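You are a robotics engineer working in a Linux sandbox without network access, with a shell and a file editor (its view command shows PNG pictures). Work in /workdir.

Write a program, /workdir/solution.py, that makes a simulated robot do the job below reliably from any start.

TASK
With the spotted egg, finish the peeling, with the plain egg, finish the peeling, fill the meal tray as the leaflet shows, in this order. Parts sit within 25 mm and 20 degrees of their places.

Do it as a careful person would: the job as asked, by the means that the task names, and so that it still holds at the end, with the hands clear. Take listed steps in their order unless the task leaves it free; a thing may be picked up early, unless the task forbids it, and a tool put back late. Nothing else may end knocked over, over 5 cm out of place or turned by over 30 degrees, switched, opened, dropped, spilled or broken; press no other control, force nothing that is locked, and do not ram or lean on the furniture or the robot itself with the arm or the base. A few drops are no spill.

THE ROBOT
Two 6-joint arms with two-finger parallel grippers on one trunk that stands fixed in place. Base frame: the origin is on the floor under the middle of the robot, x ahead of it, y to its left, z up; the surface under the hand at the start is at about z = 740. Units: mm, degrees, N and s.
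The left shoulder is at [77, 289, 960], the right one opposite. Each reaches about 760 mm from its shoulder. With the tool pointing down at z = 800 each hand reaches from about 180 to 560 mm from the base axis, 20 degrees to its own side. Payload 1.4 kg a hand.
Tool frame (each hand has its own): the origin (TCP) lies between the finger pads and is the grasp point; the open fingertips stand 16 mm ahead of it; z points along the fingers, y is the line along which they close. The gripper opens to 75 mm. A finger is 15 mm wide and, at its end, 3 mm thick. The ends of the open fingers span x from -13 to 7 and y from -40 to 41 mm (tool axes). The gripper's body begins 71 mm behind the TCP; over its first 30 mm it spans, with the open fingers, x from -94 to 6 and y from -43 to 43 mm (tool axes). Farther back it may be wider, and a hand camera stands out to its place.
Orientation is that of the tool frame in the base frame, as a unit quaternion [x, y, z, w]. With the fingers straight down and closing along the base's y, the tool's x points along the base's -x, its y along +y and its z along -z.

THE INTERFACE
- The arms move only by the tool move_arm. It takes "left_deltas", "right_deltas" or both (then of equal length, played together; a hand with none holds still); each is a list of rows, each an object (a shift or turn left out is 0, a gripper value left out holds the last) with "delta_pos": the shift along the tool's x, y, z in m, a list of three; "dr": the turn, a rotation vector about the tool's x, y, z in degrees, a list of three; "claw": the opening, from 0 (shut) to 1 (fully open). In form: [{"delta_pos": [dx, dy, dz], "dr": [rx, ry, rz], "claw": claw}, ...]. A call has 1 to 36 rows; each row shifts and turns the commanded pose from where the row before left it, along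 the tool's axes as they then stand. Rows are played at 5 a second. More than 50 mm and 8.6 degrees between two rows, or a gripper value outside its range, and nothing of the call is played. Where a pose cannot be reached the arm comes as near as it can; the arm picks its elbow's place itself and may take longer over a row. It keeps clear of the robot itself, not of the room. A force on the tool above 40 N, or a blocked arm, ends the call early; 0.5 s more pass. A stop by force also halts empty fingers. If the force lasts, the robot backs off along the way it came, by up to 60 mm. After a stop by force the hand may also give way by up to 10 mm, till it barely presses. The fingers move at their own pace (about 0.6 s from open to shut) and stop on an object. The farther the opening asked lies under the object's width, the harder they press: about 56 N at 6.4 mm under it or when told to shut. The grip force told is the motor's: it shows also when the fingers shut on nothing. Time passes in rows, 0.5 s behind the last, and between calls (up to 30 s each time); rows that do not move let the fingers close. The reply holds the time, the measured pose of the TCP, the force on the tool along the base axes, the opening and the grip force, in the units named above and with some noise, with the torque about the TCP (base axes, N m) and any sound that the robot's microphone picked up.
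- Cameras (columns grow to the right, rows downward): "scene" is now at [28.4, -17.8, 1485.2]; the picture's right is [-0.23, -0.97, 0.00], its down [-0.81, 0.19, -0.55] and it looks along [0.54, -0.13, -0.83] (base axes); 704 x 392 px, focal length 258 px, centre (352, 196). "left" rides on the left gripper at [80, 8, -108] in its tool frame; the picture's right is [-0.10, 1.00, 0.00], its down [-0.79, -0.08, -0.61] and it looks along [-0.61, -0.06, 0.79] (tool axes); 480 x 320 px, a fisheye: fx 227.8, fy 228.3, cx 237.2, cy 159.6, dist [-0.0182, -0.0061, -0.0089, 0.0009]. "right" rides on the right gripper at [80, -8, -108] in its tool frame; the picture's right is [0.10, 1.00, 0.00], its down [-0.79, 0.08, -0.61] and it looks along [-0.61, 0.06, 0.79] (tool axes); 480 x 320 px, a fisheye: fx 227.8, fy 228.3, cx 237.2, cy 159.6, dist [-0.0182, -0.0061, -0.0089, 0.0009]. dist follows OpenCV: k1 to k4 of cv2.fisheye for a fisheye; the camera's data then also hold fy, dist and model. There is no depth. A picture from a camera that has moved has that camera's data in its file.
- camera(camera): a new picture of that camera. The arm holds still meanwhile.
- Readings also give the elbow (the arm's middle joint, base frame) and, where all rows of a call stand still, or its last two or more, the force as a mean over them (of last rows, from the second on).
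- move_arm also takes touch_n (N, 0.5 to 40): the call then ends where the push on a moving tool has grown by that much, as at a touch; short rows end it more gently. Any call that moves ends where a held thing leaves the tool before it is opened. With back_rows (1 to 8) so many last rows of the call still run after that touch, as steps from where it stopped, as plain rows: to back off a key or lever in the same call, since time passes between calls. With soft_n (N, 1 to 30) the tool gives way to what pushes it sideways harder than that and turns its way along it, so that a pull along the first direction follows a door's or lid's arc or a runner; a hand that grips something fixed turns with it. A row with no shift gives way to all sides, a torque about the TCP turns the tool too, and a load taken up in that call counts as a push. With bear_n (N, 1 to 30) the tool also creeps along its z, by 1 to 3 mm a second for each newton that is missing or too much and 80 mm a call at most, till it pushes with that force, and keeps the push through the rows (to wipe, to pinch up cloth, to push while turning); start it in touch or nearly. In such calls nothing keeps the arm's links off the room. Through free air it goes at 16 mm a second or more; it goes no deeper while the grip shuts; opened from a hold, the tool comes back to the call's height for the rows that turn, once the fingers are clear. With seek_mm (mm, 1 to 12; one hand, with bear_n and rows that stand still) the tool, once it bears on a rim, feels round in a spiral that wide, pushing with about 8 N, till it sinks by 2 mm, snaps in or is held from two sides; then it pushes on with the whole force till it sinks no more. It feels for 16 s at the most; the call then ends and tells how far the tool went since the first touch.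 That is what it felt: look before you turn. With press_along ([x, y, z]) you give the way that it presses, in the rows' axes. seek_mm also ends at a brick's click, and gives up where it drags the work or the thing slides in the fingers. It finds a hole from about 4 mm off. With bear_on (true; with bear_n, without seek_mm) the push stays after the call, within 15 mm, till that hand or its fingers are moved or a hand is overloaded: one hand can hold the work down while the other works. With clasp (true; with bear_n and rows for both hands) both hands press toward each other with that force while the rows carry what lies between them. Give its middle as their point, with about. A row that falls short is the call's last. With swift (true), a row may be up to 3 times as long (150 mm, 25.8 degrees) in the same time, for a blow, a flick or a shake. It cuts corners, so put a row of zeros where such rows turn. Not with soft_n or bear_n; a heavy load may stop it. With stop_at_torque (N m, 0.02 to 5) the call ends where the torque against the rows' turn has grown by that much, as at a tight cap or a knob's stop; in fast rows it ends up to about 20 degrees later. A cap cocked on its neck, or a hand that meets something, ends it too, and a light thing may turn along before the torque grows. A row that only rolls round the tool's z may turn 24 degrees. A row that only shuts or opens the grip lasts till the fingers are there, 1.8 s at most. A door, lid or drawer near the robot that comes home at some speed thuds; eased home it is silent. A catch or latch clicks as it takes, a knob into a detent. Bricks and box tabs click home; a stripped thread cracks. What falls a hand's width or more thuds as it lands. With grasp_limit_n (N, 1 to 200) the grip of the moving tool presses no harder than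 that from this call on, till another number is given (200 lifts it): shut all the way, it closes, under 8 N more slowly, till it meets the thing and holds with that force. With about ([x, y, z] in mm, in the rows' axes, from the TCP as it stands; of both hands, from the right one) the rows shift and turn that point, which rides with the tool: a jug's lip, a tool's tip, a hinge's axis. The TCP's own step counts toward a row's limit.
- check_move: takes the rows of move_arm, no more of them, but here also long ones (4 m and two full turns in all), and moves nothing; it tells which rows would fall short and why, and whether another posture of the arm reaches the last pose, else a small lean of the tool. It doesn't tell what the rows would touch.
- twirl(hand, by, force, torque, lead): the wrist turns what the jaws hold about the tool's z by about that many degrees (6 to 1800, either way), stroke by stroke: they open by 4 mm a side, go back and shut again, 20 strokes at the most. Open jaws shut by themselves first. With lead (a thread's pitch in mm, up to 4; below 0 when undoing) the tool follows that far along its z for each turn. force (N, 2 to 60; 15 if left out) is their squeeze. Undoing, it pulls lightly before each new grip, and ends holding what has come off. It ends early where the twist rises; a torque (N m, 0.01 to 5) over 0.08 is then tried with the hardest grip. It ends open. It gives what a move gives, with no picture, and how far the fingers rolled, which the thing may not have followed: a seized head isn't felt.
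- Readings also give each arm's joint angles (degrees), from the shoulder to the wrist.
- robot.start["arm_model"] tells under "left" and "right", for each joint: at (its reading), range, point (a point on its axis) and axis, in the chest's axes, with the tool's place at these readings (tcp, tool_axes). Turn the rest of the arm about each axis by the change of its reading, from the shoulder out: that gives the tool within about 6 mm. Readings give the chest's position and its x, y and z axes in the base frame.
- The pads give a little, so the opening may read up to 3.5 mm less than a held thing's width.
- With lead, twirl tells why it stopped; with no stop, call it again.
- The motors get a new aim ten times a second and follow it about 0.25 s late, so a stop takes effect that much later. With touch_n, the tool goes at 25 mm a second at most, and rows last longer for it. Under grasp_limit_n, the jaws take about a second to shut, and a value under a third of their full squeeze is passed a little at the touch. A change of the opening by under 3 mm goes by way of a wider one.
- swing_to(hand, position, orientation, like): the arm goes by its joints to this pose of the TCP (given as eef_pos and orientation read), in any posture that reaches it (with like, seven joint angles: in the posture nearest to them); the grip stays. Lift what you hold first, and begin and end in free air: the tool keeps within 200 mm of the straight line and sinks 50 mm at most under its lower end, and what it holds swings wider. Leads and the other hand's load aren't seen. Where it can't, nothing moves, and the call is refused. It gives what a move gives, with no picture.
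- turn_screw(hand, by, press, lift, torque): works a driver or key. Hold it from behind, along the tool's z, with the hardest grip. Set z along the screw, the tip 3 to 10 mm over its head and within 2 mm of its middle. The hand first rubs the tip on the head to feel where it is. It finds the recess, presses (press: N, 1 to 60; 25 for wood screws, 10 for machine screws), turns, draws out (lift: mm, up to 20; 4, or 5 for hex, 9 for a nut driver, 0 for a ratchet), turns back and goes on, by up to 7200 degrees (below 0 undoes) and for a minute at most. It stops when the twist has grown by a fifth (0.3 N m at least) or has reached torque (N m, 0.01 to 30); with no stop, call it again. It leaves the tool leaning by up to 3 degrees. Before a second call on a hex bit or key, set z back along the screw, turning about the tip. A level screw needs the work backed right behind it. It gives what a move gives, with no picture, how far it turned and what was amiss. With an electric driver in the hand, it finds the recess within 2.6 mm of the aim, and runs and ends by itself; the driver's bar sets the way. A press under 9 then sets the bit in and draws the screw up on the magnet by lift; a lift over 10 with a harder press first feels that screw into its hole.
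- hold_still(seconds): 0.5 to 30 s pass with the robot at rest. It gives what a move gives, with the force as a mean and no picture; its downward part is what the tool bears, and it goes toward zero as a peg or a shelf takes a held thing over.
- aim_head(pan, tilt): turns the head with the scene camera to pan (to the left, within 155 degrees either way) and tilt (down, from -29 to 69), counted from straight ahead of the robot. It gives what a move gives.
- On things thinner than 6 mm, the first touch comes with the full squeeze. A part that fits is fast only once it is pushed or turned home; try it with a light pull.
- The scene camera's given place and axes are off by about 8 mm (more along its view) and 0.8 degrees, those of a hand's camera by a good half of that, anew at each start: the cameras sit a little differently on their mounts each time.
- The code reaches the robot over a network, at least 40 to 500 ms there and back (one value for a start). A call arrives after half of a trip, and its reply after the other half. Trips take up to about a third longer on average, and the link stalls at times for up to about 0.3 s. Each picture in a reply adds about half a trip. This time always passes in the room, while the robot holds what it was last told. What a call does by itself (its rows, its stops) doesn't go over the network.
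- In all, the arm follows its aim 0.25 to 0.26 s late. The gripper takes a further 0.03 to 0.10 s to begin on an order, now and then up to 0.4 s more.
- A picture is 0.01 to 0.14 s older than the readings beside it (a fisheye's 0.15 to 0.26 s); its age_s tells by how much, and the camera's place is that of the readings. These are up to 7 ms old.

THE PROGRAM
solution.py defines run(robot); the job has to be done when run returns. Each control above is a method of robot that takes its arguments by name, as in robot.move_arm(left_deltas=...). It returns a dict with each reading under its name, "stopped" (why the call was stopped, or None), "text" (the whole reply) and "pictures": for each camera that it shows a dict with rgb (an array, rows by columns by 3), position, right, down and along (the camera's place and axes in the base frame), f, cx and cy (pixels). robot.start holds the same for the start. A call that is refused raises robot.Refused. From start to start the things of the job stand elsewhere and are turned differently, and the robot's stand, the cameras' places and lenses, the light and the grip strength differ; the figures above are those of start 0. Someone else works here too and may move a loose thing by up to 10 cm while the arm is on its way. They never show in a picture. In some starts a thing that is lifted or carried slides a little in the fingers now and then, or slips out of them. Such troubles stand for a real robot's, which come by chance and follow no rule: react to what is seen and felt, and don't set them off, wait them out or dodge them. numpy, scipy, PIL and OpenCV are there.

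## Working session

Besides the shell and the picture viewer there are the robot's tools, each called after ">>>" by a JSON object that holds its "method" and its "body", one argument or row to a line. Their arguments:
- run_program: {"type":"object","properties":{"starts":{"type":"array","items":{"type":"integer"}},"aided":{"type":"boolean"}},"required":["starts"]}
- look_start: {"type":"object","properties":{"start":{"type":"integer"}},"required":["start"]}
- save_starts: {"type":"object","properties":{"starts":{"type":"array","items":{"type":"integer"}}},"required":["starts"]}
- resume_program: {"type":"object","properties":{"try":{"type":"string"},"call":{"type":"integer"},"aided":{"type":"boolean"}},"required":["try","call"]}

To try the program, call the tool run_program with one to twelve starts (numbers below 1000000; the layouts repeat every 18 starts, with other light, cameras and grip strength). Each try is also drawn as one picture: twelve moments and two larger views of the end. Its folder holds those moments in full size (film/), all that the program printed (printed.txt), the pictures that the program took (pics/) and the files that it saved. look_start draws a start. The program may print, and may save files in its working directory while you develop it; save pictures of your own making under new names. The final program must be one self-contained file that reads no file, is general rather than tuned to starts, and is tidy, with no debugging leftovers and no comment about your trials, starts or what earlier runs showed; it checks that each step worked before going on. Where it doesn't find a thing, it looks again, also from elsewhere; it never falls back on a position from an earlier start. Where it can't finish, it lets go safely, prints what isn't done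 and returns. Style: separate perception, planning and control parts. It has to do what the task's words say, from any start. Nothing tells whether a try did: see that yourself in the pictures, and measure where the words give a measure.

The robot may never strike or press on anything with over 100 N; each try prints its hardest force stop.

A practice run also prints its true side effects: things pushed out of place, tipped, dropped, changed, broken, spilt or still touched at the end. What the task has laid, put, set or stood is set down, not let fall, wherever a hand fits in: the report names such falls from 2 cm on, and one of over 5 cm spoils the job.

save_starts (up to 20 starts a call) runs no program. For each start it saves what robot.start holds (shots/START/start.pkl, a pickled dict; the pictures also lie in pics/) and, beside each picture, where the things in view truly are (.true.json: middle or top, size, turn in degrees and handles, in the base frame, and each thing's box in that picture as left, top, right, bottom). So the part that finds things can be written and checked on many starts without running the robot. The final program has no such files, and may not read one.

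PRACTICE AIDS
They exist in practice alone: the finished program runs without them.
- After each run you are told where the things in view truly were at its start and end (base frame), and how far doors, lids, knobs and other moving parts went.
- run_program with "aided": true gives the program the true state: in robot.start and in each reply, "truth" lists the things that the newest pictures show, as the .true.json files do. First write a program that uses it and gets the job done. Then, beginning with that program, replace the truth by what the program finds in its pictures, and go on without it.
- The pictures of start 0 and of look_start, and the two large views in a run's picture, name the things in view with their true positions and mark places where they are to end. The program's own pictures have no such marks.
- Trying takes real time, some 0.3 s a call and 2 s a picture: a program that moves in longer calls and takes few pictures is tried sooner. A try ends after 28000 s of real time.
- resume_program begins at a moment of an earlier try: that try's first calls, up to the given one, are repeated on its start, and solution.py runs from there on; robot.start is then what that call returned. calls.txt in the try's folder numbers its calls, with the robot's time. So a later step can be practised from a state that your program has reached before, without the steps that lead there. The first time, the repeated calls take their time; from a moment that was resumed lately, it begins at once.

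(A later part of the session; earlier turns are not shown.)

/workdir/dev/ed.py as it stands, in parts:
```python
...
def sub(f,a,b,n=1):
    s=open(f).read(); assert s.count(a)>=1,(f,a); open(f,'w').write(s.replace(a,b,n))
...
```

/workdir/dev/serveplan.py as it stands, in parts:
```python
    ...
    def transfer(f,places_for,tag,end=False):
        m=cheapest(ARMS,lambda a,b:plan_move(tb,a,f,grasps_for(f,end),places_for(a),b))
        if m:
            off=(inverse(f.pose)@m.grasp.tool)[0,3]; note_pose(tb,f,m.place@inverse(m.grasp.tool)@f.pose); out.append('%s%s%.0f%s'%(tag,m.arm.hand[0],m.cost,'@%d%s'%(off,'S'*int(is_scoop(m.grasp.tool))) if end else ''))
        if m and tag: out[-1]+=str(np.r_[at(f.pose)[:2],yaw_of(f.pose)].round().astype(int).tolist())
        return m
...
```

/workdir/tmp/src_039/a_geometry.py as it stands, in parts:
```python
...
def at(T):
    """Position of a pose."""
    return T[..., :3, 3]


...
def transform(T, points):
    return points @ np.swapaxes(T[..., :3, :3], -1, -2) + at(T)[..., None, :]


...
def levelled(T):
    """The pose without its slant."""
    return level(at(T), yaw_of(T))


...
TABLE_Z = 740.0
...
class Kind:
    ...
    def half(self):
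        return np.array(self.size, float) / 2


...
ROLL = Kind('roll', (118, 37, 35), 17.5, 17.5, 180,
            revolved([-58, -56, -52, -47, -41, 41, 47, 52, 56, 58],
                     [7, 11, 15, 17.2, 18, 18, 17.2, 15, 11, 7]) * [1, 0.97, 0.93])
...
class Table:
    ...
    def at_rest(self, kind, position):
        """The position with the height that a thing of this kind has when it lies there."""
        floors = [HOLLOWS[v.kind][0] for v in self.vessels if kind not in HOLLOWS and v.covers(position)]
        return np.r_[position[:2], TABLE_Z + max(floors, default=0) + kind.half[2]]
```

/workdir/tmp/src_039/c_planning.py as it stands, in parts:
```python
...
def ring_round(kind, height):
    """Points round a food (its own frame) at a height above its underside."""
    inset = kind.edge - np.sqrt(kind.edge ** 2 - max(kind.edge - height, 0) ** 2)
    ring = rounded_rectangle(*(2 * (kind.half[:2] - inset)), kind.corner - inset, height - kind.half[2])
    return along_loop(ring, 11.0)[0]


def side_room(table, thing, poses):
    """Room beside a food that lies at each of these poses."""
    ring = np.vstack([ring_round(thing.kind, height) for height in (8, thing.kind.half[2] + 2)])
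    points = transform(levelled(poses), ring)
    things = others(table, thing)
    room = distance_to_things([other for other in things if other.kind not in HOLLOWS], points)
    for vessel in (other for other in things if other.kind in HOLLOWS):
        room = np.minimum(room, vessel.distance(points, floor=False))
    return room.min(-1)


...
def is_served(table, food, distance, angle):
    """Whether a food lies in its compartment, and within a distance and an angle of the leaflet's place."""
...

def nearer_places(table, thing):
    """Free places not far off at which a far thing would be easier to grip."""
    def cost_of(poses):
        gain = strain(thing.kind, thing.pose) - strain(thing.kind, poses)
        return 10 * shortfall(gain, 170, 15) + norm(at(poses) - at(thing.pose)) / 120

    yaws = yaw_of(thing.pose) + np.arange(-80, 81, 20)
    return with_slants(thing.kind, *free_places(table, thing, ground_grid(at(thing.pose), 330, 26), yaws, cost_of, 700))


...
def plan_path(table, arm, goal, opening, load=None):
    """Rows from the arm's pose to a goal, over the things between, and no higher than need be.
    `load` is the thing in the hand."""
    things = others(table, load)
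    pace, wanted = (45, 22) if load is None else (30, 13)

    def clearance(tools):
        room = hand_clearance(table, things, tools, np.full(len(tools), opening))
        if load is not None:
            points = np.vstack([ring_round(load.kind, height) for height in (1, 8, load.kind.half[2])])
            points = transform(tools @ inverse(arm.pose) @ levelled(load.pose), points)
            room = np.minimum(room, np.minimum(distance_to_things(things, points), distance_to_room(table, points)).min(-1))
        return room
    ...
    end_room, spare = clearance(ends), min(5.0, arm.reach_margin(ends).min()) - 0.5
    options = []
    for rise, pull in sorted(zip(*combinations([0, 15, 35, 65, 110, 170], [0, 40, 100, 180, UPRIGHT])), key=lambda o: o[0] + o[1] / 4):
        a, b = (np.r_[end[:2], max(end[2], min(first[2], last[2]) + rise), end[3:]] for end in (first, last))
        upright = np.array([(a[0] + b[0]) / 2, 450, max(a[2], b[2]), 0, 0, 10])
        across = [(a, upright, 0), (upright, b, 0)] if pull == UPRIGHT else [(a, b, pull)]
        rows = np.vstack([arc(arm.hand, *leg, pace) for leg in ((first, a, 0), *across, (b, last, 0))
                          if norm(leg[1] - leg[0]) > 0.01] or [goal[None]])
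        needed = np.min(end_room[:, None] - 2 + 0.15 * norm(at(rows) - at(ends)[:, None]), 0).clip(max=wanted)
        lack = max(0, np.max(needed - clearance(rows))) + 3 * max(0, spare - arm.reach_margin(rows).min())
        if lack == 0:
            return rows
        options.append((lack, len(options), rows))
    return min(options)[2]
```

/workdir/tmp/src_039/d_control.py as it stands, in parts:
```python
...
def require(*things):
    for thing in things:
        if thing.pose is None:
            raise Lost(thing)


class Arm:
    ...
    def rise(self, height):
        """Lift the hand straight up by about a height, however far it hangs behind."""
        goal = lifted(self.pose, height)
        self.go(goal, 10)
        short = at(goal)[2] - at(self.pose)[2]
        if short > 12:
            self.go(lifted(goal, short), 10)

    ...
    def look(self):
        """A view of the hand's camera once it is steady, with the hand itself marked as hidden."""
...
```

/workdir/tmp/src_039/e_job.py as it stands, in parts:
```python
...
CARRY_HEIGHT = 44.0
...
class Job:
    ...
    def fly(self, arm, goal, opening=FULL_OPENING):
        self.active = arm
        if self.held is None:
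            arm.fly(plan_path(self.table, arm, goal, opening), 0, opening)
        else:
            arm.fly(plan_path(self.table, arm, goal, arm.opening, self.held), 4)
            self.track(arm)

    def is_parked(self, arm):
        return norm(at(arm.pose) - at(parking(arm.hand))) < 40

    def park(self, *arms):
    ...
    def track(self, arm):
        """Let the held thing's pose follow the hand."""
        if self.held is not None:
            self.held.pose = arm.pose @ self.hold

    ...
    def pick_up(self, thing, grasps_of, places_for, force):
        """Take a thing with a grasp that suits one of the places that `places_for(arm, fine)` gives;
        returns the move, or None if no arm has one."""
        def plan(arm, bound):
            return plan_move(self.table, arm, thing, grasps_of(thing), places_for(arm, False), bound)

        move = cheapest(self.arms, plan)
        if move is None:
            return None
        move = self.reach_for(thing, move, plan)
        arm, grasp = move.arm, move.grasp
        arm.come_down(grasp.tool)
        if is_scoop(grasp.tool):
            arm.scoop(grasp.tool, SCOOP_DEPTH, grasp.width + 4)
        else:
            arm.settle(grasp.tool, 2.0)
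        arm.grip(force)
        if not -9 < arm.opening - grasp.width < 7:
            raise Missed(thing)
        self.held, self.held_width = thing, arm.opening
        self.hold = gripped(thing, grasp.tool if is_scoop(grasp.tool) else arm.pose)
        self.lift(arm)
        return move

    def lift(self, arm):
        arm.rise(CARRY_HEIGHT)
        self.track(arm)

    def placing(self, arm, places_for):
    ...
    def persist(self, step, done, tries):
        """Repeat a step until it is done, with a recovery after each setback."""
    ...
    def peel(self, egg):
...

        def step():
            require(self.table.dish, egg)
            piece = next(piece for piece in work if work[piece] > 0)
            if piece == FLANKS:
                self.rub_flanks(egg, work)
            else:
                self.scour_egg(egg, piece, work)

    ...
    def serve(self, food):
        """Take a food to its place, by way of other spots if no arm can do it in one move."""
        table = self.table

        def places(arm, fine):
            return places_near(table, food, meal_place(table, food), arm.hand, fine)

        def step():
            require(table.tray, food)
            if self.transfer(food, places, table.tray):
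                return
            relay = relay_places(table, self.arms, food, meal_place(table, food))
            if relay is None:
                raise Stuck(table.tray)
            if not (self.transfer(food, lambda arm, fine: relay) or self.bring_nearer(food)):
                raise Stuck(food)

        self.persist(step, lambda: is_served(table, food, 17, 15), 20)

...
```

View /workdir/tmp/a.png

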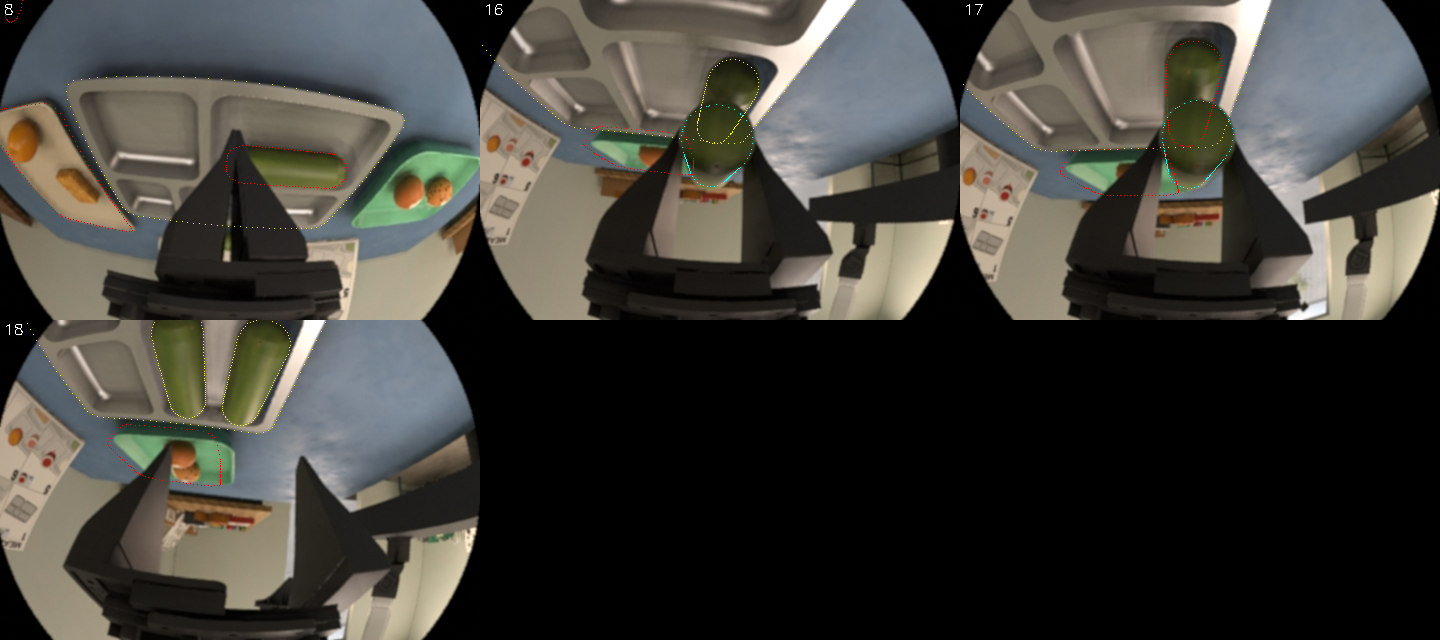

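```bash
cd /workdir; grep -nE "^(9[6-9]|10[0-9]|11[0-7]) " runs/039_start107/moves.txt | cut -c1-200; cat runs/039_start107/printed.txt | head; ls runs/039_start107 runs/039_start107/film; cat dev/moved.py
```

```text
78:96 5 r[669, -113, 764](r637 c29 l40 t-9) cmd-read [ 1.6 -1.  -5.   0.3 -0.1 -0. ] trim [-0.7  0.5 -5.4  0.2  0.2  0. ] open 54.8 F [-2.4, 0.2, 0.6] j [16.0, 76.7, 0.0, 39.0, 27.7, 78.2, -30.5]
79:97 1 r[673, -114, 764](r640 c29 l41 t-9) cmd-read [ 0.5 -0.5 -4.8 -0.   0.2 -0.1] trim [ 1.4 -0.9 -4.9  0.3 -0.1 -0. ] open 54.8 F [-0.6, -0.2, 0.6] j [15.7, 76.7, 0.0, 39.2, 26.7, 77.9, -30.5]
80:98 2 r[673, -114, 763](r640 c29 l41 t-9) cmd-read [-0.1 -0.6 -3.2 -0.2  0.3 -0.2] trim [ 1.4 -0.9 -4.9  0.3 -0.1 -0. ] open 36.0 F [0.4, -0.1, 0.6] j [15.6, 77.1, 0.0, 38.9, 26.6, 77.7, -30.6]
81:99 2 r[673, -114, 763](r640 c29 l41 t-9) cmd-read [-0.1 -0.5 -3.2 -0.2  0.3 -0.2] trim [ 1.4 -0.9 -4.9  0.3 -0.1 -0. ] open 36.0 F [0.5, -0.2, 0.5] j [15.6, 77.1, 0.0, 38.9, 26.6, 77.7, -30.6]
82:100 7 r[666, -117, 788](r633 c29 l39 t-9) cmd-read [ 8.1  1.4 13.4  0.8 -1.9  0.1] trim [ 1.4 -0.9 -4.9  0.3 -0.1 -0. ] open 36.0 F [0.8, 0.2, -1.2] j [15.6, 74.4, 0.0, 37.5, 32.5, 77.7, -30.6]
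83:101 3 r[666, -117, 805](r633 c30 l39 t-8) cmd-read [ 8.5  1.7 14.5  0.8 -2.2 -0. ] trim [ 1.4 -0.9 -4.9  0.3 -0.1 -0. ] open 36.0 F [-0.3, 0.3, -1.8] j [15.6, 73.5, 0.0, 35.3, 35.9, 77.7, -30.6]
84:102 15 r[448, -40, 815](r467 c58 l40 t-1) cmd-read [ 0.8  4.   0.6  0.9 -0.4  0.5] trim [0. 0. 4. 0. 0. 0.] open 35.2 F [0.6, 0.5, 0.0] j [25.9, 40.8, 0.0, 91.9, 29.8, 54.8, -60.5]
85:103 1 r[448, -40, 815](r467 c58 l40 t-1) cmd-read [ 0.8  4.   0.5  0.9 -0.4  0.5] trim [0. 0. 4. 0. 0. 0.] open 35.2 F [0.4, 0.4, -0.5] j [25.9, 40.8, 0.0, 91.9, 29.8, 54.8, -60.5]
86:105 3 r[441, -20, 817](r472 c51 l33 t5) cmd-read [ 3.3  4.2  0.8  0.3 -0.4  0.2] trim [0. 0. 4. 0. 0. 0.] open 35.2 F [2.1, 0.3, -2.1] j [29.6, 46.2, 0.0, 79.1, 42.2, 59.5, -52.6]
87:106 1 r[441, -20, 817](r472 c51 l33 t5) cmd-read [ 3.5  4.   1.   0.2 -0.5  0.2] trim [0. 0. 4. 0. 0. 0.] open 35.2 F [-0.6, -1.0, -0.9] j [29.7, 46.2, 0.0, 79.1, 42.2, 59.5, -52.6]
88:108 3 r[446, -18, 812](r477 c53 l34 t-1) cmd-read [ 3.1  3.8  5.3  1.  -1.3  0.4] trim [ 3.5  4.   1.   0.2 -0.5  0.2] open 35.2 F [1.4, 0.0, -1.4] j [30.5, 43.2, 0.0, 86.2, 33.0, 61.9, -54.4]
89:109 2 r[450, -15, 807](r483 c53 l35 t-2) cmd-read [-1.5  1.  -7.2  0.2  0.2  0.4] trim [ 3.5  4.   1.   0.2 -0.5  0.2] open 35.3 F [-0.3, -0.6, 0.4] j [30.5, 43.6, 0.0, 87.4, 29.6, 61.9, -54.4]
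90:110 1 r[449, -17, 803](r480 c53 l35 t-2) cmd-read [-4.2 -0.2 -3.6 -0.2  0.8  0.6] trim [-1.   1.3  1.   0.1  0.1  0.4] open 35.3 F [1.0, 0.5, -1.1] j [30.4, 43.6, 0.0, 88.4, 28.7, 61.6, -54.6]
91:111 1 r[446, -17, 802](r478 c53 l35 t-2) cmd-read [-4.3 -1.5 -2.7 -0.5  0.9  0.3] trim [-3.9 -0.   1.  -0.2  0.7  0.6] open 35.3 F [-0.9, -0.5, 0.8] j [30.5, 43.6, 0.0, 88.5, 29.2, 61.3, -55.0]
92:112 6 r[464, -11, 798](r496 c53 l37 t-6) cmd-read [-23.   -8.8 -31.1  -3.1   5.1   0.5] trim [-4.3 -1.5 -2.7 -0.5  0.9  0.3] open 35.3 F [0.9, -1.0, 4.8] j [30.0, 44.7, 0.0, 89.2, 22.8, 61.3, -54.9
93:113 3 r[456, -9, 794](r491 c53 l37 t-4) cmd-read [-15.2 -10.8 -27.1  -3.2   3.2  -0.2] trim [-4.3 -1.5 -2.7 -0.5  0.9  0.3] open 45.3 F [0.6, 0.5, 4.1] j [30.3, 45.2, 0.0, 89.1, 23.8, 60.1, -54.9]
94:114 9 r[448, -12, 849](r482 c53 l36 t-3) cmd-read [-0.1  1.6  1.5  0.3 -0.   0.2] trim [-4.3 -1.5 -2.7 -0.5  0.9  0.3] open 45.2 F [0.7, 0.6, 0.4] j [30.5, 38.6, 0.0, 86.3, 34.2, 60.4, -54.7]
95:115 2 r[447, -13, 849](r481 c53 l36 t-3) cmd-read [ 0.8  2.1  1.8  0.3 -0.2  0.3] trim [-4.3 -1.5 -2.7 -0.5  0.9  0.3] open 75.0 F [1.0, 0.6, 1.2] j [30.5, 38.7, 0.0, 86.3, 34.4, 60.4, -54.7]
96:116 1 r[447, -12, 849](r481 c53 l36 t-3) cmd-read [ 0.8  2.   1.8  0.3 -0.2  0.3] trim [-4.3 -1.5 -2.7 -0.5  0.9  0.3] open 75.0 F [0.2, 0.0, -1.1] j [30.5, 38.7, 0.0, 86.3, 34.4, 60.4, -54.7]
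Setback: the right arm stopped: stopped in row 7 (right hand): the held thing left the tool; the commanded pose is now the measured one
Setback: no way to get at the second roll
Setback: the tray leaves no way to go on
Setback: the second roll leaves no way to go on
Not done: the spotted egg is not peeled; the plain egg is not peeled; the spotted egg is not in its place; the plain egg is not in its place; the first roll is not in its place; the second roll is not in its place; the tempeh is not in its place; the tub is not in its place; the tangerine is not in its place.
runs/039_start107:
calls.txt
film
film.png
looks.pkl
moves.txt
pics
printed.txt
solution.py
trace.txt

runs/039_start107/film:
00_0s.png
01_17s.png
02_43s.png
03_62s.png
04_93s.png
05_126s.png
06_159s.png
07_191s.png
08_276s.png
09_345s.png
10_454s.png
11_562s.png
import pickle,sys,numpy as np
for run in sys.argv[1:]:
    L=pickle.load(open(f'/workdir/runs/{run}/looks.pkl','rb')); last={}
    for i,l in enumerate(L):
        for t in l['truth'] or []:
            if t['name'] in ('steel meal tray','serving platter','green peeling dish'):
                p=np.r_[t['centre'][:2],t['yaw']]
                if t['name'] in last and abs(p-last[t['name']][1]).max()>2: print(run,t['name'],'looks',last[t['name']][0],'->',i,np.round(p-last[t['name']][1]))
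                last[t['name']]=(i,p)
```

```bash
cd /workdir; grep -l "left the tool" runs/*/trace.txt | wc -l; for f in $(grep -l "left the tool" runs/0[23]*/trace.txt); do d=$(dirname $f); grep -B1 ">> .*left the tool" $f | grep -v "^--" | cut -c1-110 | paste - - | sed "s|^|$d |" | sed 's/; the commanded.*//' ; done | head -50; cat dev/ed.py; cat dev/brief.sh
```

```text
22
runs/023_start13 481 t981 grip 15 r[665, -324, 769](r605 c-100 l-1 t19) opening 35.4 force 17.5	482 t984    >> ['stopped in row 7 (right hand): the held thing left the tool
runs/023_start13 1015 t2688 grip 15 l[355, 86, 766](r364 c-47 l-1 t0) opening 36.7 force 16.0	1017 t2693    >> ['stopped in row 5 (left hand): the held thing left the tool
runs/025_start13 170 t332 grip 15 l[669, 72, 768](r650 c5 l40 t0) opening 46.7 force 14.9	172 t338    >> ['stopped in row 16 (left hand): the held thing left the tool
runs/027_start17  25 t40 grip 15 r[566, -482, 765](r537 c24 l23 t0) opening 37.2 force 14.3	 27 t46    >> ['stopped in row 15 (right hand): the held thing left the tool
runs/028_start21 498 t958 grip 15 r[437, -62, 771](r445 c-21 l16 t0) opening 46.5 force 14.3	500 t962    >> ['stopped in row 1 (right hand): the held thing left the tool
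runs/028_start22 567 t1096 grip 8 r[459, 29, 777](r517 c-48 l5 t20) opening 51.3 force 8.7	568 t1098    >> ['stopped in row 6 (right hand): the held thing left the tool
runs/029_start24 398 t803 grip 15 r[594, -400, 761](r543 c36 l17 t0) opening 36.7 force 16.1	400 t809    >> ['stopped in row 15 (right hand): the held thing left the tool
runs/029_start25 497 t828 grip 15 r[535, -333, 763](r475 c102 l-1 t0) opening 43.7 force 12.5	498 t830    >> ['stopped in row 7 (right hand): the held thing left the tool
runs/030_start35  60 t135 rested r[697, -59, 780](r681 c64 l28 t-37) miss [ 1.4 -0.1  8.8  0.2 -0.4  0.2] aim [ -1.4   0.1 -16.	 61 t138    >> ['stopped in row 2 (right hand): the held thing left the tool
runs/030_start35  61 t138 SETBACK the right arm stopped: stopped in row 2 (right hand): the held thing left the tool; the comma	 62 t138    >> ['stopped in row 1 (right hand): the held thing left the tool
runs/033_start53  55 t108 grip 30 r[709, -70, 776](r688 c54 l32 t-42) opening 34.1 force 27.1	 56 t110    >> ['stopped in row 8 (right hand): the held thing left the tool
runs/033_start71  57 t110 grip 30 r[715, -55, 775](r699 c62 l29 t-44) opening 31.6 force 25.4	 58 t112    >> ['stopped in row 6 (right hand): the held thing left the tool
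runs/033_start89  53 t113 rested r[711, -58, 774](r694 c62 l29 t-42) miss [ 3.9  1.4  1.8  0.7 -1.1  0.2] aim [ -3.9  -1.4 -19.	 54 t116    >> ['stopped in row 2 (right hand): the held thing left the tool
runs/036_start89  27 t65 rested r[713, -56, 773](r696 c62 l29 t-44) miss [ 6.   2.6  1.   0.9 -2.2 -0. ] aim [ -6.   -2.6 -18.7	 29 t69    >> ['stopped in row 2 (right hand): the held thing left the tool
runs/036_start89  29 t69 SETBACK the right arm stopped: stopped in row 2 (right hand): the held thing left the tool; the comman	 30 t70    >> ['stopped in row 1 (right hand): the held thing left the tool
runs/037_start35  40 t80 grip 30 r[722, -79, 777](r697 c55 l29 t-44) opening 32.3 force 25.9	 43 t83    >> ['stopped in row 5 (right hand): the held thing left the tool
runs/037_start53  36 t71 grip 30 r[723, -59, 775](r705 c53 l34 t-43) opening 34.1 force 27.2	 40 t77    >> ['stopped in row 5 (right hand): the held thing left the tool
runs/039_start107 136 t288 grip 15 r[485, -28, 767](r504 c60 l35 t0) opening 36.8 force 13.7	137 t290    >> ['stopped in row 7 (right hand): the held thing left the tool
A,B,C,D,E=['/workdir/src/'+n for n in ('a_geometry.py','b_perception.py','c_planning.py','d_control.py','e_job.py')]
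def sub(f,a,b,n=1):
    s=open(f).read(); assert s.count(a)>=1,(f,a); open(f,'w').write(s.replace(a,b,n))
def between(f,a,b,new):
    s=open(f).read(); i=s.index(a); j=s.index(b,i+1) if b else len(s); open(f,'w').write(s[:i]+new+s[j:])
#!/bin/sh
# brief.sh RUN : the outline of a trace
grep -E "SETBACK|SERVED|PEELED|DRAWN|end pics|Traceback|Error|>>" runs/$1/trace.txt | sed 's/is not where it was expected/lost/; s/the commanded pose.*//' | cut -c1-130 | awk '{k=$3$4$5$6$7; if(k==p){n++} else {if(n)print "   (+" n " more)"; n=0; print}; p=k} END{if(n)print "   (+" n " more)"}'
```

```bash
cd /workdir; python - <<'E'
exec(open('dev/ed.py').read())
sub(C,"""    ring = np.vstack([ring_round(thing.kind, height) for height in (8, thing.kind.half[2] + 2)])
    points = transform(levelled(poses), ring)
""","""    rings = [ring_round(thing.kind, height) for height in (8, thing.kind.half[2] + 2)]
    points = transform(levelled(poses), np.vstack([*rings, np.zeros(3)]))
""")
sub(C,"pace, wanted = (45, 22) if load is None else (30, 13)","pace, wanted = (45, 26) if load is None else (30, 22)")
sub(C,"end_room[:, None] - 2 + 0.15 * norm","end_room[:, None] - 2 + 0.3 * norm")
sub(C,'''def nearer_places(table, thing):''','''def match_rolls(table):
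    """Let the rolls trade names if more of them then lie in their places."""
    def served(rolls):
        return sum(is_served(table, roll, 25, 20) for roll in rolls)

    first, second = (food for food in table.foods if food.kind is ROLL)
    if served([replace(first, pose=second.pose), replace(second, pose=first.pose)]) > served([first, second]):
        first.pose, second.pose = second.pose, first.pose


def nearer_places(table, thing):''')
sub(E,"""        arm.rise(CARRY_HEIGHT)
        self.track(arm)
""","""        \"\"\"Lift the held thing to the height at which it is carried.\"\"\"
        self.track(arm)
        position = at(self.held.pose)
        arm.rise(max(0, self.table.at_rest(self.held.kind, position)[2] + CARRY_HEIGHT - position[2]))
        self.track(arm)
""")
sub(E,"""        self.track(arm)
        if at(self.held.pose)[2] < TABLE_Z + CARRY_HEIGHT:
            self.lift(arm)
        self.look(arm)
""","""        self.lift(arm)
        self.look(arm)
""")
sub(E,"""            require(table.tray, food)
            if self.transfer(food, places, table.tray):
                return
""","""            require(table.tray, food)
            match_rolls(table)
            if is_done() or self.transfer(food, places, table.tray):
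                return
""")
sub(E,"""        def step():
            require(table.tray, food)
""","""        def is_done():
            return is_served(table, food, 17, 15)

        def step():
            require(table.tray, food)
""")
sub(E,"self.persist(step, lambda: is_served(table, food, 17, 15), 20)","self.persist(step, is_done, 20)")
E
cat dev/rollonly.py dev/serveonly.py; ./build.sh dev/trace.py dev/rollonly.py; grep -n "def rise" -A9 src/d_control.py; cat dev/serveplan.py | head -40
```

```text
def _work(self):
    table = self.table
    self.find_all()
    view = self.examine(table.tray)
    table.tray.pose = tray_direction(view, table.tray.pose)
    nearer_roll_first(table)
    for food in table.foods[2:6]:
        if food.kind is ROLL or strain(food.kind, food.pose) > 620: self.serve(food)
Job.work = _work
def _work(self):
    table = self.table
    self.find_all()
    self.examine(table.dish, *table.eggs)
    self.fill_tray()
Job.work = _work
2665 lines
149:    def rise(self, height):
150-        """Lift the hand straight up by about a height, however far it hangs behind."""
151-        goal = lifted(self.pose, height)
152-        self.go(goal, 10)
153-        short = at(goal)[2] - at(self.pose)[2]
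154-        if short > 12:
155-            self.go(lifted(goal, short), 10)
156-
157-    def come_over(self, goal, height, above, opening=None):
158-        """Come to rest exactly at above(goal, height), from somewhat higher up."""
# serveplan.py starts... : the filling of the tray, planned only
exec(open('/workdir/dev/plan.py').read())
def simulate(tb,foods,out):
    def transfer(f,places_for,tag,end=False):
        m=cheapest(ARMS,lambda a,b:plan_move(tb,a,f,grasps_for(f,end),places_for(a),b))
        if m:
            off=(inverse(f.pose)@m.grasp.tool)[0,3]; note_pose(tb,f,m.place@inverse(m.grasp.tool)@f.pose); out.append('%s%s%.0f%s'%(tag,m.arm.hand[0],m.cost,'@%d%s'%(off,'S'*int(is_scoop(m.grasp.tool))) if end else ''))
        if m and tag: out[-1]+=str(np.r_[at(f.pose)[:2],yaw_of(f.pose)].round().astype(int).tolist())
        return m
    nearer_roll_first(tb)
    for f in foods:
        out.append('|'+f.name[:4])
        for _ in range(12):
            if transfer(f,lambda a:places_near(tb,f,meal_place(tb,f),a.hand),''): break
            relay=relay_places(tb,ARMS,f,meal_place(tb,f))
            if relay is None: out.append('NORELAY'); break
            if distance_out(f)>705:
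                m=cheapest(ARMS,lambda a,b:plan_draw(tb,f,a,b))
                if m: st=at(m.place)-at(m.grasp.tool); f.pose=shift(st*.5)@f.pose; out.append('D%s%.0f(%d)'%(m.arm.hand[0],m.cost,norm(st))); continue
            if transfer(f,lambda a:relay,'R') or transfer(f,lambda a:nearer_places(tb,f),'N',True): continue
            m=cheapest(ARMS,lambda a,b:plan_draw(tb,f,a,b))
            if m is None: out.append('STUCK'); break
            st=at(m.place)-at(m.grasp.tool); c=hand_points(HAND[HAND[:,2]>-20],m.grasp.tool,0.); c=c[f.distance(c).argmin()]; off=transform(inverse(f.pose),c[None])[0,0]*(f.kind.period==180)
            f.pose=shift(st*.5)@f.pose; out.append('D%s%.0f(%d@%d)'%(m.arm.hand[0],m.cost,norm(st),off))
        else: out.append('ENDLESS')
if sys.argv[0].endswith('serveplan.py'):
  for s in map(int,sys.argv[1:]):
    tb=table_of(s); out=[]; t=time.process_time(); simulate(tb,tb.foods,out); print(s,*out,'cpu%.0f'%(time.process_time()-t),flush=True)
```

>>> {"method": "run_program", "body": {
  "starts": [89,107,43,44,49,50],
  "aided": true
}}

```text
start 89: the program ran to its end; ended at 263 s after 128 calls; force stops 0; side effects: none; picture: runs/040_start89/film.png
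truly, at the start (base frame, mm): spotted egg middle [540.0, 270.0, 765.0], turned -16.0 degrees; plain egg middle [535.0, 188.0, 765.0], turned 9.0 degrees; steel meal tray middle [538.0, -50.0, 753.0], turned -94.0 degrees; rice cake roll middle [514.0, -480.0, 758.0], turned -177.0 degrees; rice cake roll middle [708.0, -41.0, 758.0], turned 82.0 degrees; fried tempeh middle [567.0, -274.0, 753.0], turned -171.0 degrees; chilli sauce tub middle [300.0, -237.0, 754.0], turned -7.0 degrees; tangerine middle [457.0, -305.0, 767.0], turned -90.0 degrees; green peeling dish middle [540.0, 230.0, 755.0], turned -90.0 degrees; serving platter middle [565.0, -325.0, 747.0], turned -90.0 degrees
truly, at the end (base frame, mm): spotted egg middle [540.0, 270.0, 765.0], turned -16.0 degrees; plain egg middle [535.0, 188.0, 765.0], turned 9.0 degrees; steel meal tray middle [499.0, -67.0, 753.0], turned -102.0 degrees; rice cake roll middle [487.0, -12.0, 762.0], turned -101.0 degrees; rice cake roll middle [444.0, 1.0, 762.0], turned 78.0 degrees; fried tempeh middle [562.0, -296.0, 753.0], turned 175.0 degrees; chilli sauce tub middle [300.0, -237.0, 754.0], turned -7.0 degrees; tangerine middle [456.0, -306.0, 767.0], turned -90.0 degrees; serving platter middle [564.0, -327.0, 747.0], turned -90.0 degrees; green peeling dish middle [540.0, 230.0, 755.0], turned -90.0 degrees
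Setback: the right arm stopped: stopped in row 2 (right hand): the held thing left the tool; the commanded pose is now the measured one
Not done: the spotted egg is not peeled; the plain egg is not peeled; the spotted egg is not in its place; the plain egg is not in its place; the tempeh is not in its place; the tub is not in its place; the tangerine is not in its place.

start 107: the program ran to its end; ended at 209 s after 118 calls; force stops 0; side effects: none; picture: runs/040_start107/film.png
truly, at the start (base frame, mm): spotted egg middle [540.0, 270.0, 765.0], turned -16.0 degrees; plain egg middle [535.0, 188.0, 765.0], turned 9.0 degrees; steel meal tray middle [538.0, -50.0, 753.0], turned -94.0 degrees; rice cake roll middle [514.0, -480.0, 758.0], turned -177.0 degrees; rice cake roll middle [708.0, -41.0, 758.0], turned 82.0 degrees; fried tempeh middle [567.0, -274.0, 753.0], turned -171.0 degrees; chilli sauce tub middle [300.0, -237.0, 754.0], turned -7.0 degrees; tangerine middle [457.0, -305.0, 767.0], turned -90.0 degrees; green peeling dish middle [540.0, 230.0, 755.0], turned -90.0 degrees; serving platter middle [565.0, -325.0, 747.0], turned -90.0 degrees
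truly, at the end (base frame, mm): spotted egg middle [540.0, 270.0, 765.0], turned -16.0 degrees; plain egg middle [535.0, 188.0, 765.0], turned 9.0 degrees; steel meal tray middle [513.0, -49.0, 753.0], turned -95.0 degrees; rice cake roll middle [496.0, 3.0, 762.0], turned -94.0 degrees; rice cake roll middle [452.0, 10.0, 762.0], turned 86.0 degrees; fried tempeh middle [567.0, -274.0, 753.0], turned -171.0 degrees; chilli sauce tub middle [300.0, -237.0, 754.0], turned -7.0 degrees; tangerine middle [457.0, -305.0, 767.0], turned -90.0 degrees; serving platter middle [565.0, -325.0, 747.0], turned -90.0 degrees; green peeling dish middle [540.0, 230.0, 755.0], turned -90.0 degrees
Not done: the spotted egg is not peeled; the plain egg is not peeled; the spotted egg is not in its place; the plain egg is not in its place; the tempeh is not in its place; the tub is not in its place; the tangerine is not in its place.

start 43: the program ran to its end; ended at 256 s after 117 calls; force stops 1, the hardest at 40 N; side effects: none; picture: runs/040_start43/film.png
truly, at the start (base frame, mm): spotted egg middle [540.0, 270.0, 765.0], turned -16.0 degrees; plain egg middle [535.0, 188.0, 765.0], turned 9.0 degrees; steel meal tray middle [410.0, -65.0, 753.0], turned 175.0 degrees; rice cake roll middle [676.0, -34.0, 758.0], turned -66.0 degrees; rice cake roll middle [310.0, -277.0, 758.0], turned 102.0 degrees; fried tempeh middle [535.0, -330.0, 753.0], turned 98.0 degrees; chilli sauce tub middle [649.0, -165.0, 754.0], turned 160.0 degrees; tangerine middle [457.0, -305.0, 767.0], turned -90.0 degrees; green peeling dish middle [540.0, 230.0, 755.0], turned -90.0 degrees; serving platter middle [565.0, -325.0, 747.0], turned -90.0 degrees
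truly, at the end (base frame, mm): spotted egg middle [540.0, 270.0, 765.0], turned -16.0 degrees; plain egg middle [535.0, 188.0, 765.0], turned 9.0 degrees; steel meal tray middle [410.0, -65.0, 753.0], turned 175.0 degrees; rice cake roll middle [470.0, -4.0, 762.0], turned -4.0 degrees; rice cake roll middle [467.0, -50.0, 762.0], turned -4.0 degrees; fried tempeh middle [535.0, -330.0, 753.0], turned 98.0 degrees; chilli sauce tub middle [649.0, -165.0, 754.0], turned 160.0 degrees; tangerine middle [457.0, -305.0, 767.0], turned -90.0 degrees; serving platter middle [565.0, -325.0, 747.0], turned -90.0 degrees; green peeling dish middle [540.0, 230.0, 755.0], turned -90.0 degrees
Setback: the left arm stopped: stopped in row 2 (left hand): the force on the tool passed its limit at 40 N (the readings are from after the stop); the commanded pose is now the measured one
Not done: the spotted egg is not peeled; the plain egg is not peeled; the spotted egg is not in its place; the plain egg is not in its place; the tempeh is not in its place; the tub is not in its place; the tangerine is not in its place.

start 44: the program ran to its end; ended at 264 s after 117 calls; force stops 0; side effects: none; picture: runs/040_start44/film.png
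truly, at the start (base frame, mm): spotted egg middle [540.0, 320.0, 765.0], turned -16.0 degrees; plain egg middle [535.0, 238.0, 765.0], turned 9.0 degrees; steel meal tray middle [547.0, 1.0, 753.0], turned -19.0 degrees; rice cake roll middle [797.0, -292.0, 758.0], turned 115.0 degrees; rice cake roll middle [602.0, -275.0, 762.0], turned -90.0 degrees; fried tempeh middle [278.0, -195.0, 749.0], turned 143.0 degrees; chilli sauce tub middle [485.0, -324.0, 758.0], turned -93.0 degrees; tangerine middle [457.0, -255.0, 767.0], turned -90.0 degrees; green peeling dish middle [540.0, 280.0, 755.0], turned -90.0 degrees; serving platter middle [565.0, -275.0, 747.0], turned -90.0 degrees
truly, at the end (base frame, mm): spotted egg middle [540.0, 320.0, 765.0], turned -16.0 degrees; plain egg middle [535.0, 238.0, 765.0], turned 9.0 degrees; steel meal tray middle [547.0, 1.0, 753.0], turned -19.0 degrees; rice cake roll middle [474.0, -45.0, 762.0], turned -18.0 degrees; rice cake roll middle [487.0, 0.0, 762.0], turned -21.0 degrees; fried tempeh middle [278.0, -195.0, 749.0], turned 143.0 degrees; chilli sauce tub middle [485.0, -324.0, 758.0], turned -93.0 degrees; tangerine middle [457.0, -255.0, 767.0], turned -90.0 degrees; green peeling dish middle [540.0, 280.0, 755.0], turned -90.0 degrees; serving platter middle [565.0, -275.0, 747.0], turned -90.0 degrees
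Not done: the spotted egg is not peeled; the plain egg is not peeled; the spotted egg is not in its place; the plain egg is not in its place; the tempeh is not in its place; the tub is not in its place; the tangerine is not in its place.

start 49: the program ran to its end; ended at 410 s after 204 calls; force stops 0; side effects: none; picture: runs/040_start49/film.png
truly, at the start (base frame, mm): spotted egg middle [540.0, 320.0, 765.0], turned -16.0 degrees; plain egg middle [535.0, 238.0, 765.0], turned 9.0 degrees; steel meal tray middle [515.0, 12.0, 753.0], turned -90.0 degrees; rice cake roll middle [800.0, -307.0, 758.0], turned 138.0 degrees; rice cake roll middle [538.0, -335.0, 762.0], turned 149.0 degrees; fried tempeh middle [568.0, -223.0, 753.0], turned -105.0 degrees; chilli sauce tub middle [702.0, 35.0, 754.0], turned -59.0 degrees; tangerine middle [446.0, -243.0, 767.0], turned -96.0 degrees; green peeling dish middle [540.0, 280.0, 755.0], turned -90.0 degrees; serving platter middle [551.0, -274.0, 747.0], turned -96.0 degrees
truly, at the end (base frame, mm): spotted egg middle [540.0, 320.0, 765.0], turned -16.0 degrees; plain egg middle [535.0, 238.0, 765.0], turned 9.0 degrees; steel meal tray middle [515.0, 12.0, 753.0], turned -90.0 degrees; rice cake roll middle [446.0, 65.0, 762.0], turned -90.0 degrees; rice cake roll middle [493.0, 66.0, 762.0], turned -90.0 degrees; fried tempeh middle [467.0, -69.0, 753.0], turned 90.0 degrees; chilli sauce tub middle [569.0, -8.0, 758.0], turned -90.0 degrees; tangerine middle [446.0, -243.0, 767.0], turned -96.0 degrees; green peeling dish middle [540.0, 280.0, 755.0], turned -90.0 degrees; serving platter middle [551.0, -274.0, 747.0], turned -96.0 degrees
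Not done: the spotted egg is not peeled; the plain egg is not peeled; the spotted egg is not in its place; the plain egg is not in its place; the tangerine is not in its place.

start 50: the program ran to its end; ended at 319 s after 146 calls; force stops 0; side effects: none; picture: runs/040_start50/film.png
truly, at the start (base frame, mm): spotted egg middle [540.0, 220.0, 765.0], turned -16.0 degrees; plain egg middle [535.0, 138.0, 765.0], turned 9.0 degrees; steel meal tray middle [483.0, -99.0, 753.0], turned -84.0 degrees; rice cake roll middle [807.0, -375.0, 758.0], turned -160.0 degrees; rice cake roll middle [602.0, -375.0, 762.0], turned -90.0 degrees; fried tempeh middle [343.0, -325.0, 749.0], turned 175.0 degrees; chilli sauce tub middle [259.0, -341.0, 754.0], turned -94.0 degrees; tangerine middle [457.0, -355.0, 767.0], turned -90.0 degrees; green peeling dish middle [540.0, 180.0, 755.0], turned -90.0 degrees; serving platter middle [565.0, -375.0, 747.0], turned -90.0 degrees
truly, at the end (base frame, mm): spotted egg middle [540.0, 220.0, 765.0], turned -16.0 degrees; plain egg middle [535.0, 138.0, 765.0], turned 9.0 degrees; steel meal tray middle [483.0, -99.0, 753.0], turned -84.0 degrees; rice cake roll middle [415.0, -53.0, 762.0], turned -83.0 degrees; rice cake roll middle [458.0, -47.0, 762.0], turned -79.0 degrees; fried tempeh middle [343.0, -325.0, 749.0], turned 175.0 degrees; chilli sauce tub middle [259.0, -341.0, 754.0], turned -94.0 degrees; tangerine middle [454.0, -356.0, 767.0], turned -90.0 degrees; serving platter middle [562.0, -375.0, 747.0], turned -90.0 degrees
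Not done: the spotted egg is not peeled; the plain egg is not peeled; the spotted egg is not in its place; the plain egg is not in its place; the tempeh is not in its place; the tub is not in its place; the tangerine is not in its place.
```

```bash
cd /workdir; python dev/moved.py 040_start89 040_start43 040_start50; grep -vE "plan cpu.*None|relay cpu" runs/040_start89/trace.txt | cut -c1-220 | sed -n 18,40p; echo; grep -B8 -A8 "SETBACK" runs/040_start43/trace.txt | cut -c1-220
```

```text
040_start89 steel meal tray looks 6 -> 7 [-26.   1.  -1.]
040_start89 steel meal tray looks 10 -> 11 [-13. -18.  -7.]
040_start50 serving platter looks 14 -> 15 [-3.  0.  0.]
 47 t106 look#7 r[424, -52, 814](r439 c-35 l12 t0) bias [-0.4  1.9 -3.4] by [-0.4 -0.  -0.1] tray(-1,-1,0;4) firs(-3,-2,-1;2) cpu0.6
 47 t106 DRAWN tray True [511.3 -50.3 753. ] -91.35488709956705
 47 t106 plan cpu3.8 4.0 l[713, -38, 763](r735 c-68 l4 t0) -> l[444, 8, 767](r482 c-54 l5 t0) gap9
 50 t116 look#8 r[627, -70, 851](r611 c0 l39 t0) bias [ 8.4  2.3 -2.6] by [1.  0.2 0.5] tray(5,-10,0;3) seco(5,1,-0;2) cpu0.7
 50 t116 plan cpu4.4 4.0 l[713, -42, 763](r737 c111 l5 t0) -> l[450, 0, 767](r491 c-54 l5 t0) gap9
 50 t116 plan cpu1.3 17.1 r[714, -50, 779](r699 c63 l43 t-41) -> r[597, -350, 775](r539 c29 l43 t-27) gap17
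 53 t129 look#9 r[664, -43, 840](r655 c61 l42 t-41) bias [13.2  2.2 -2. ] by [ 2. -0.  0.] seco(11,3,-0;1) cpu0.1
 56 t134 look#10 r[694, -45, 807](r683 c61 l43 t-42) bias [12.7  2.2 -2.1] by [-0.7 -0.  -0. ] seco(11,0,-0;2) cpu0.2
 59 t140 down r[720, -51, 781](r705 c62 l42 t-41) miss [ 0.6  0.2  1.9 -0.1  0.2 -0.1]
 60 t142 rested r[729, -48, 779](r715 c61 l45 t-43) miss [ 9.7  3.5 -0.2  1.4 -1.7  0.3] aim [ -9.7  -3.5 -27.9]
 64 t150 scooped r[735, -50, 770](r719 c61 l45 t-45) miss [15.4  1.3 -9.8  1.4 -3.9  0. ] aim [-15.4  -1.3 -29.4] 43.7
 66 t153 grip 30 r[735, -49, 767](r720 c61 l45 t-45) opening 35.1 force 26.8
 71 t164 look#11 r[589, -346, 812](r531 c30 l40 t-25) bias [11.5  1.  -3.7] by [2.8 0.  0. ] temp(1,-3,0;3) held seco(4,-2,-1;-0) [ 1.2 -0.2  2.5  1.   6.7  1.8] cpu0.8
 78 t177 let go 42.1
 80 t178 look#12 r[580, -314, 845](r520 c27 l50 t-35) bias [15.   2.5 -3.9] by [ 1.9  0.8 -0.3] plat(8,1,0;2) seco(12,3,-0;1) temp(6,1,0;2) cpu0.5
 80 t178 plan cpu0.9 6.9 r[600, -359, 770](r542 c32 l23 t0) -> r[449, -19, 770](r480 c52 l23 t0) gap9
 84 t185 look#13 r[604, -357, 830](r546 c32 l23 t0) bias [ 4.9 -0.1 -3.5] by [-0.9 -0.4 -0.1] plat(3,-1,0;3) seco(4,1,-0;3) temp(0,-1,0;4) cpu0.4
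 89 t192 look#14 r[590, -362, 794](r533 c34 l22 t0) bias [ 4.7 -0.3 -3.5] by [ 0.2 -0.  -0.1] plat(2,1,0;3) seco(2,3,-0;3) temp(-1,1,0;4) cpu0.5
 91 t196 down r[591, -362, 773](r534 c34 l23 t0) miss [ 1.5 -1.4  3.   0.1 -0.6 -0. ]
 94 t201 grip 15 r[588, -359, 767](r531 c33 l22 t0) opening 36.7 force 12.7
 96 t206    >> ['stopped in row 2 (right hand): the held thing left the tool; the commanded pose is now the measured one']
 96 t206 SETBACK the right arm stopped: stopped in row 2 (right hand): the held thing left the tool; the commanded pose is now the measured one
100 t212 let go 10.1

 36 t91 relay cpu8.8 840
 36 t91 plan cpu0.1 None
 36 t91 plan cpu2.9 13.6 l[678, -27, 778](r699 c-33 l43 t37) -> l[589, 64, 770](r579 c2 l43 t21) gap18
 39 t107 look#6 l[644, -44, 839](r677 c-29 l43 t37) bias [-2.2  3.   0.5] by [3.8 0.  0. ] seco(-2,-6,-0;3) cpu0.4
 44 t114 look#7 l[655, -38, 806](r684 c-33 l42 t36) bias [-2.7  2.9  0.5] by [-0.4  0.  -0. ] seco(-0,-2,-0;4) cpu0.2
 47 t118 down l[676, -24, 780](r696 c-34 l43 t37) miss [ 0.6  0.1  2.8 -0.3 -0.5 -0.1]
 48 t120 rested l[684, -30, 779](r706 c-32 l46 t38) miss [ 9.2 -5.7  1.6 -1.7 -3.  -0.3] aim [ -9.2   5.7 -28.7]
 51 t123    >> ['stopped in row 2 (left hand): the force on the tool passed its limit at 40 N (the readings are from after the stop); the commanded pose is now the measured one']
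 51 t123 SETBACK the left arm stopped: stopped in row 2 (left hand): the force on the tool passed its limit at 40 N (the readings are from after the stop); the commanded pose is now the measured one
 56 t130 let go 59.0
 56 t130 plan cpu0.3 None
 56 t130 plan cpu8.4 5.1 l[674, -33, 763](r698 c-33 l11 t0) -> l[469, -5, 767](r510 c30 l11 t0) gap9
 56 t130 relay cpu9.2 840
 56 t130 plan cpu0.1 None
 56 t130 plan cpu3.3 13.6 r[674, -30, 780](r670 c-86 l23 t42) -> r[563, 63, 772](r620 c-58 l23 t27) gap18
 60 t158 look#8 r[630, -54, 833](r620 c-85 l22 t42) bias [ 7.3 -0.  -2.9] by [-2.2  0.   0. ] seco(8,-0,-0;-0) cpu0.5
 64 t164 look#9 r[665, -39, 812](r659 c-85 l23 t47) bias [ 8.8 -0.  -2.9] by [0.9 0.  0. ] seco(10,-2,-0;0) cpu0.2
```

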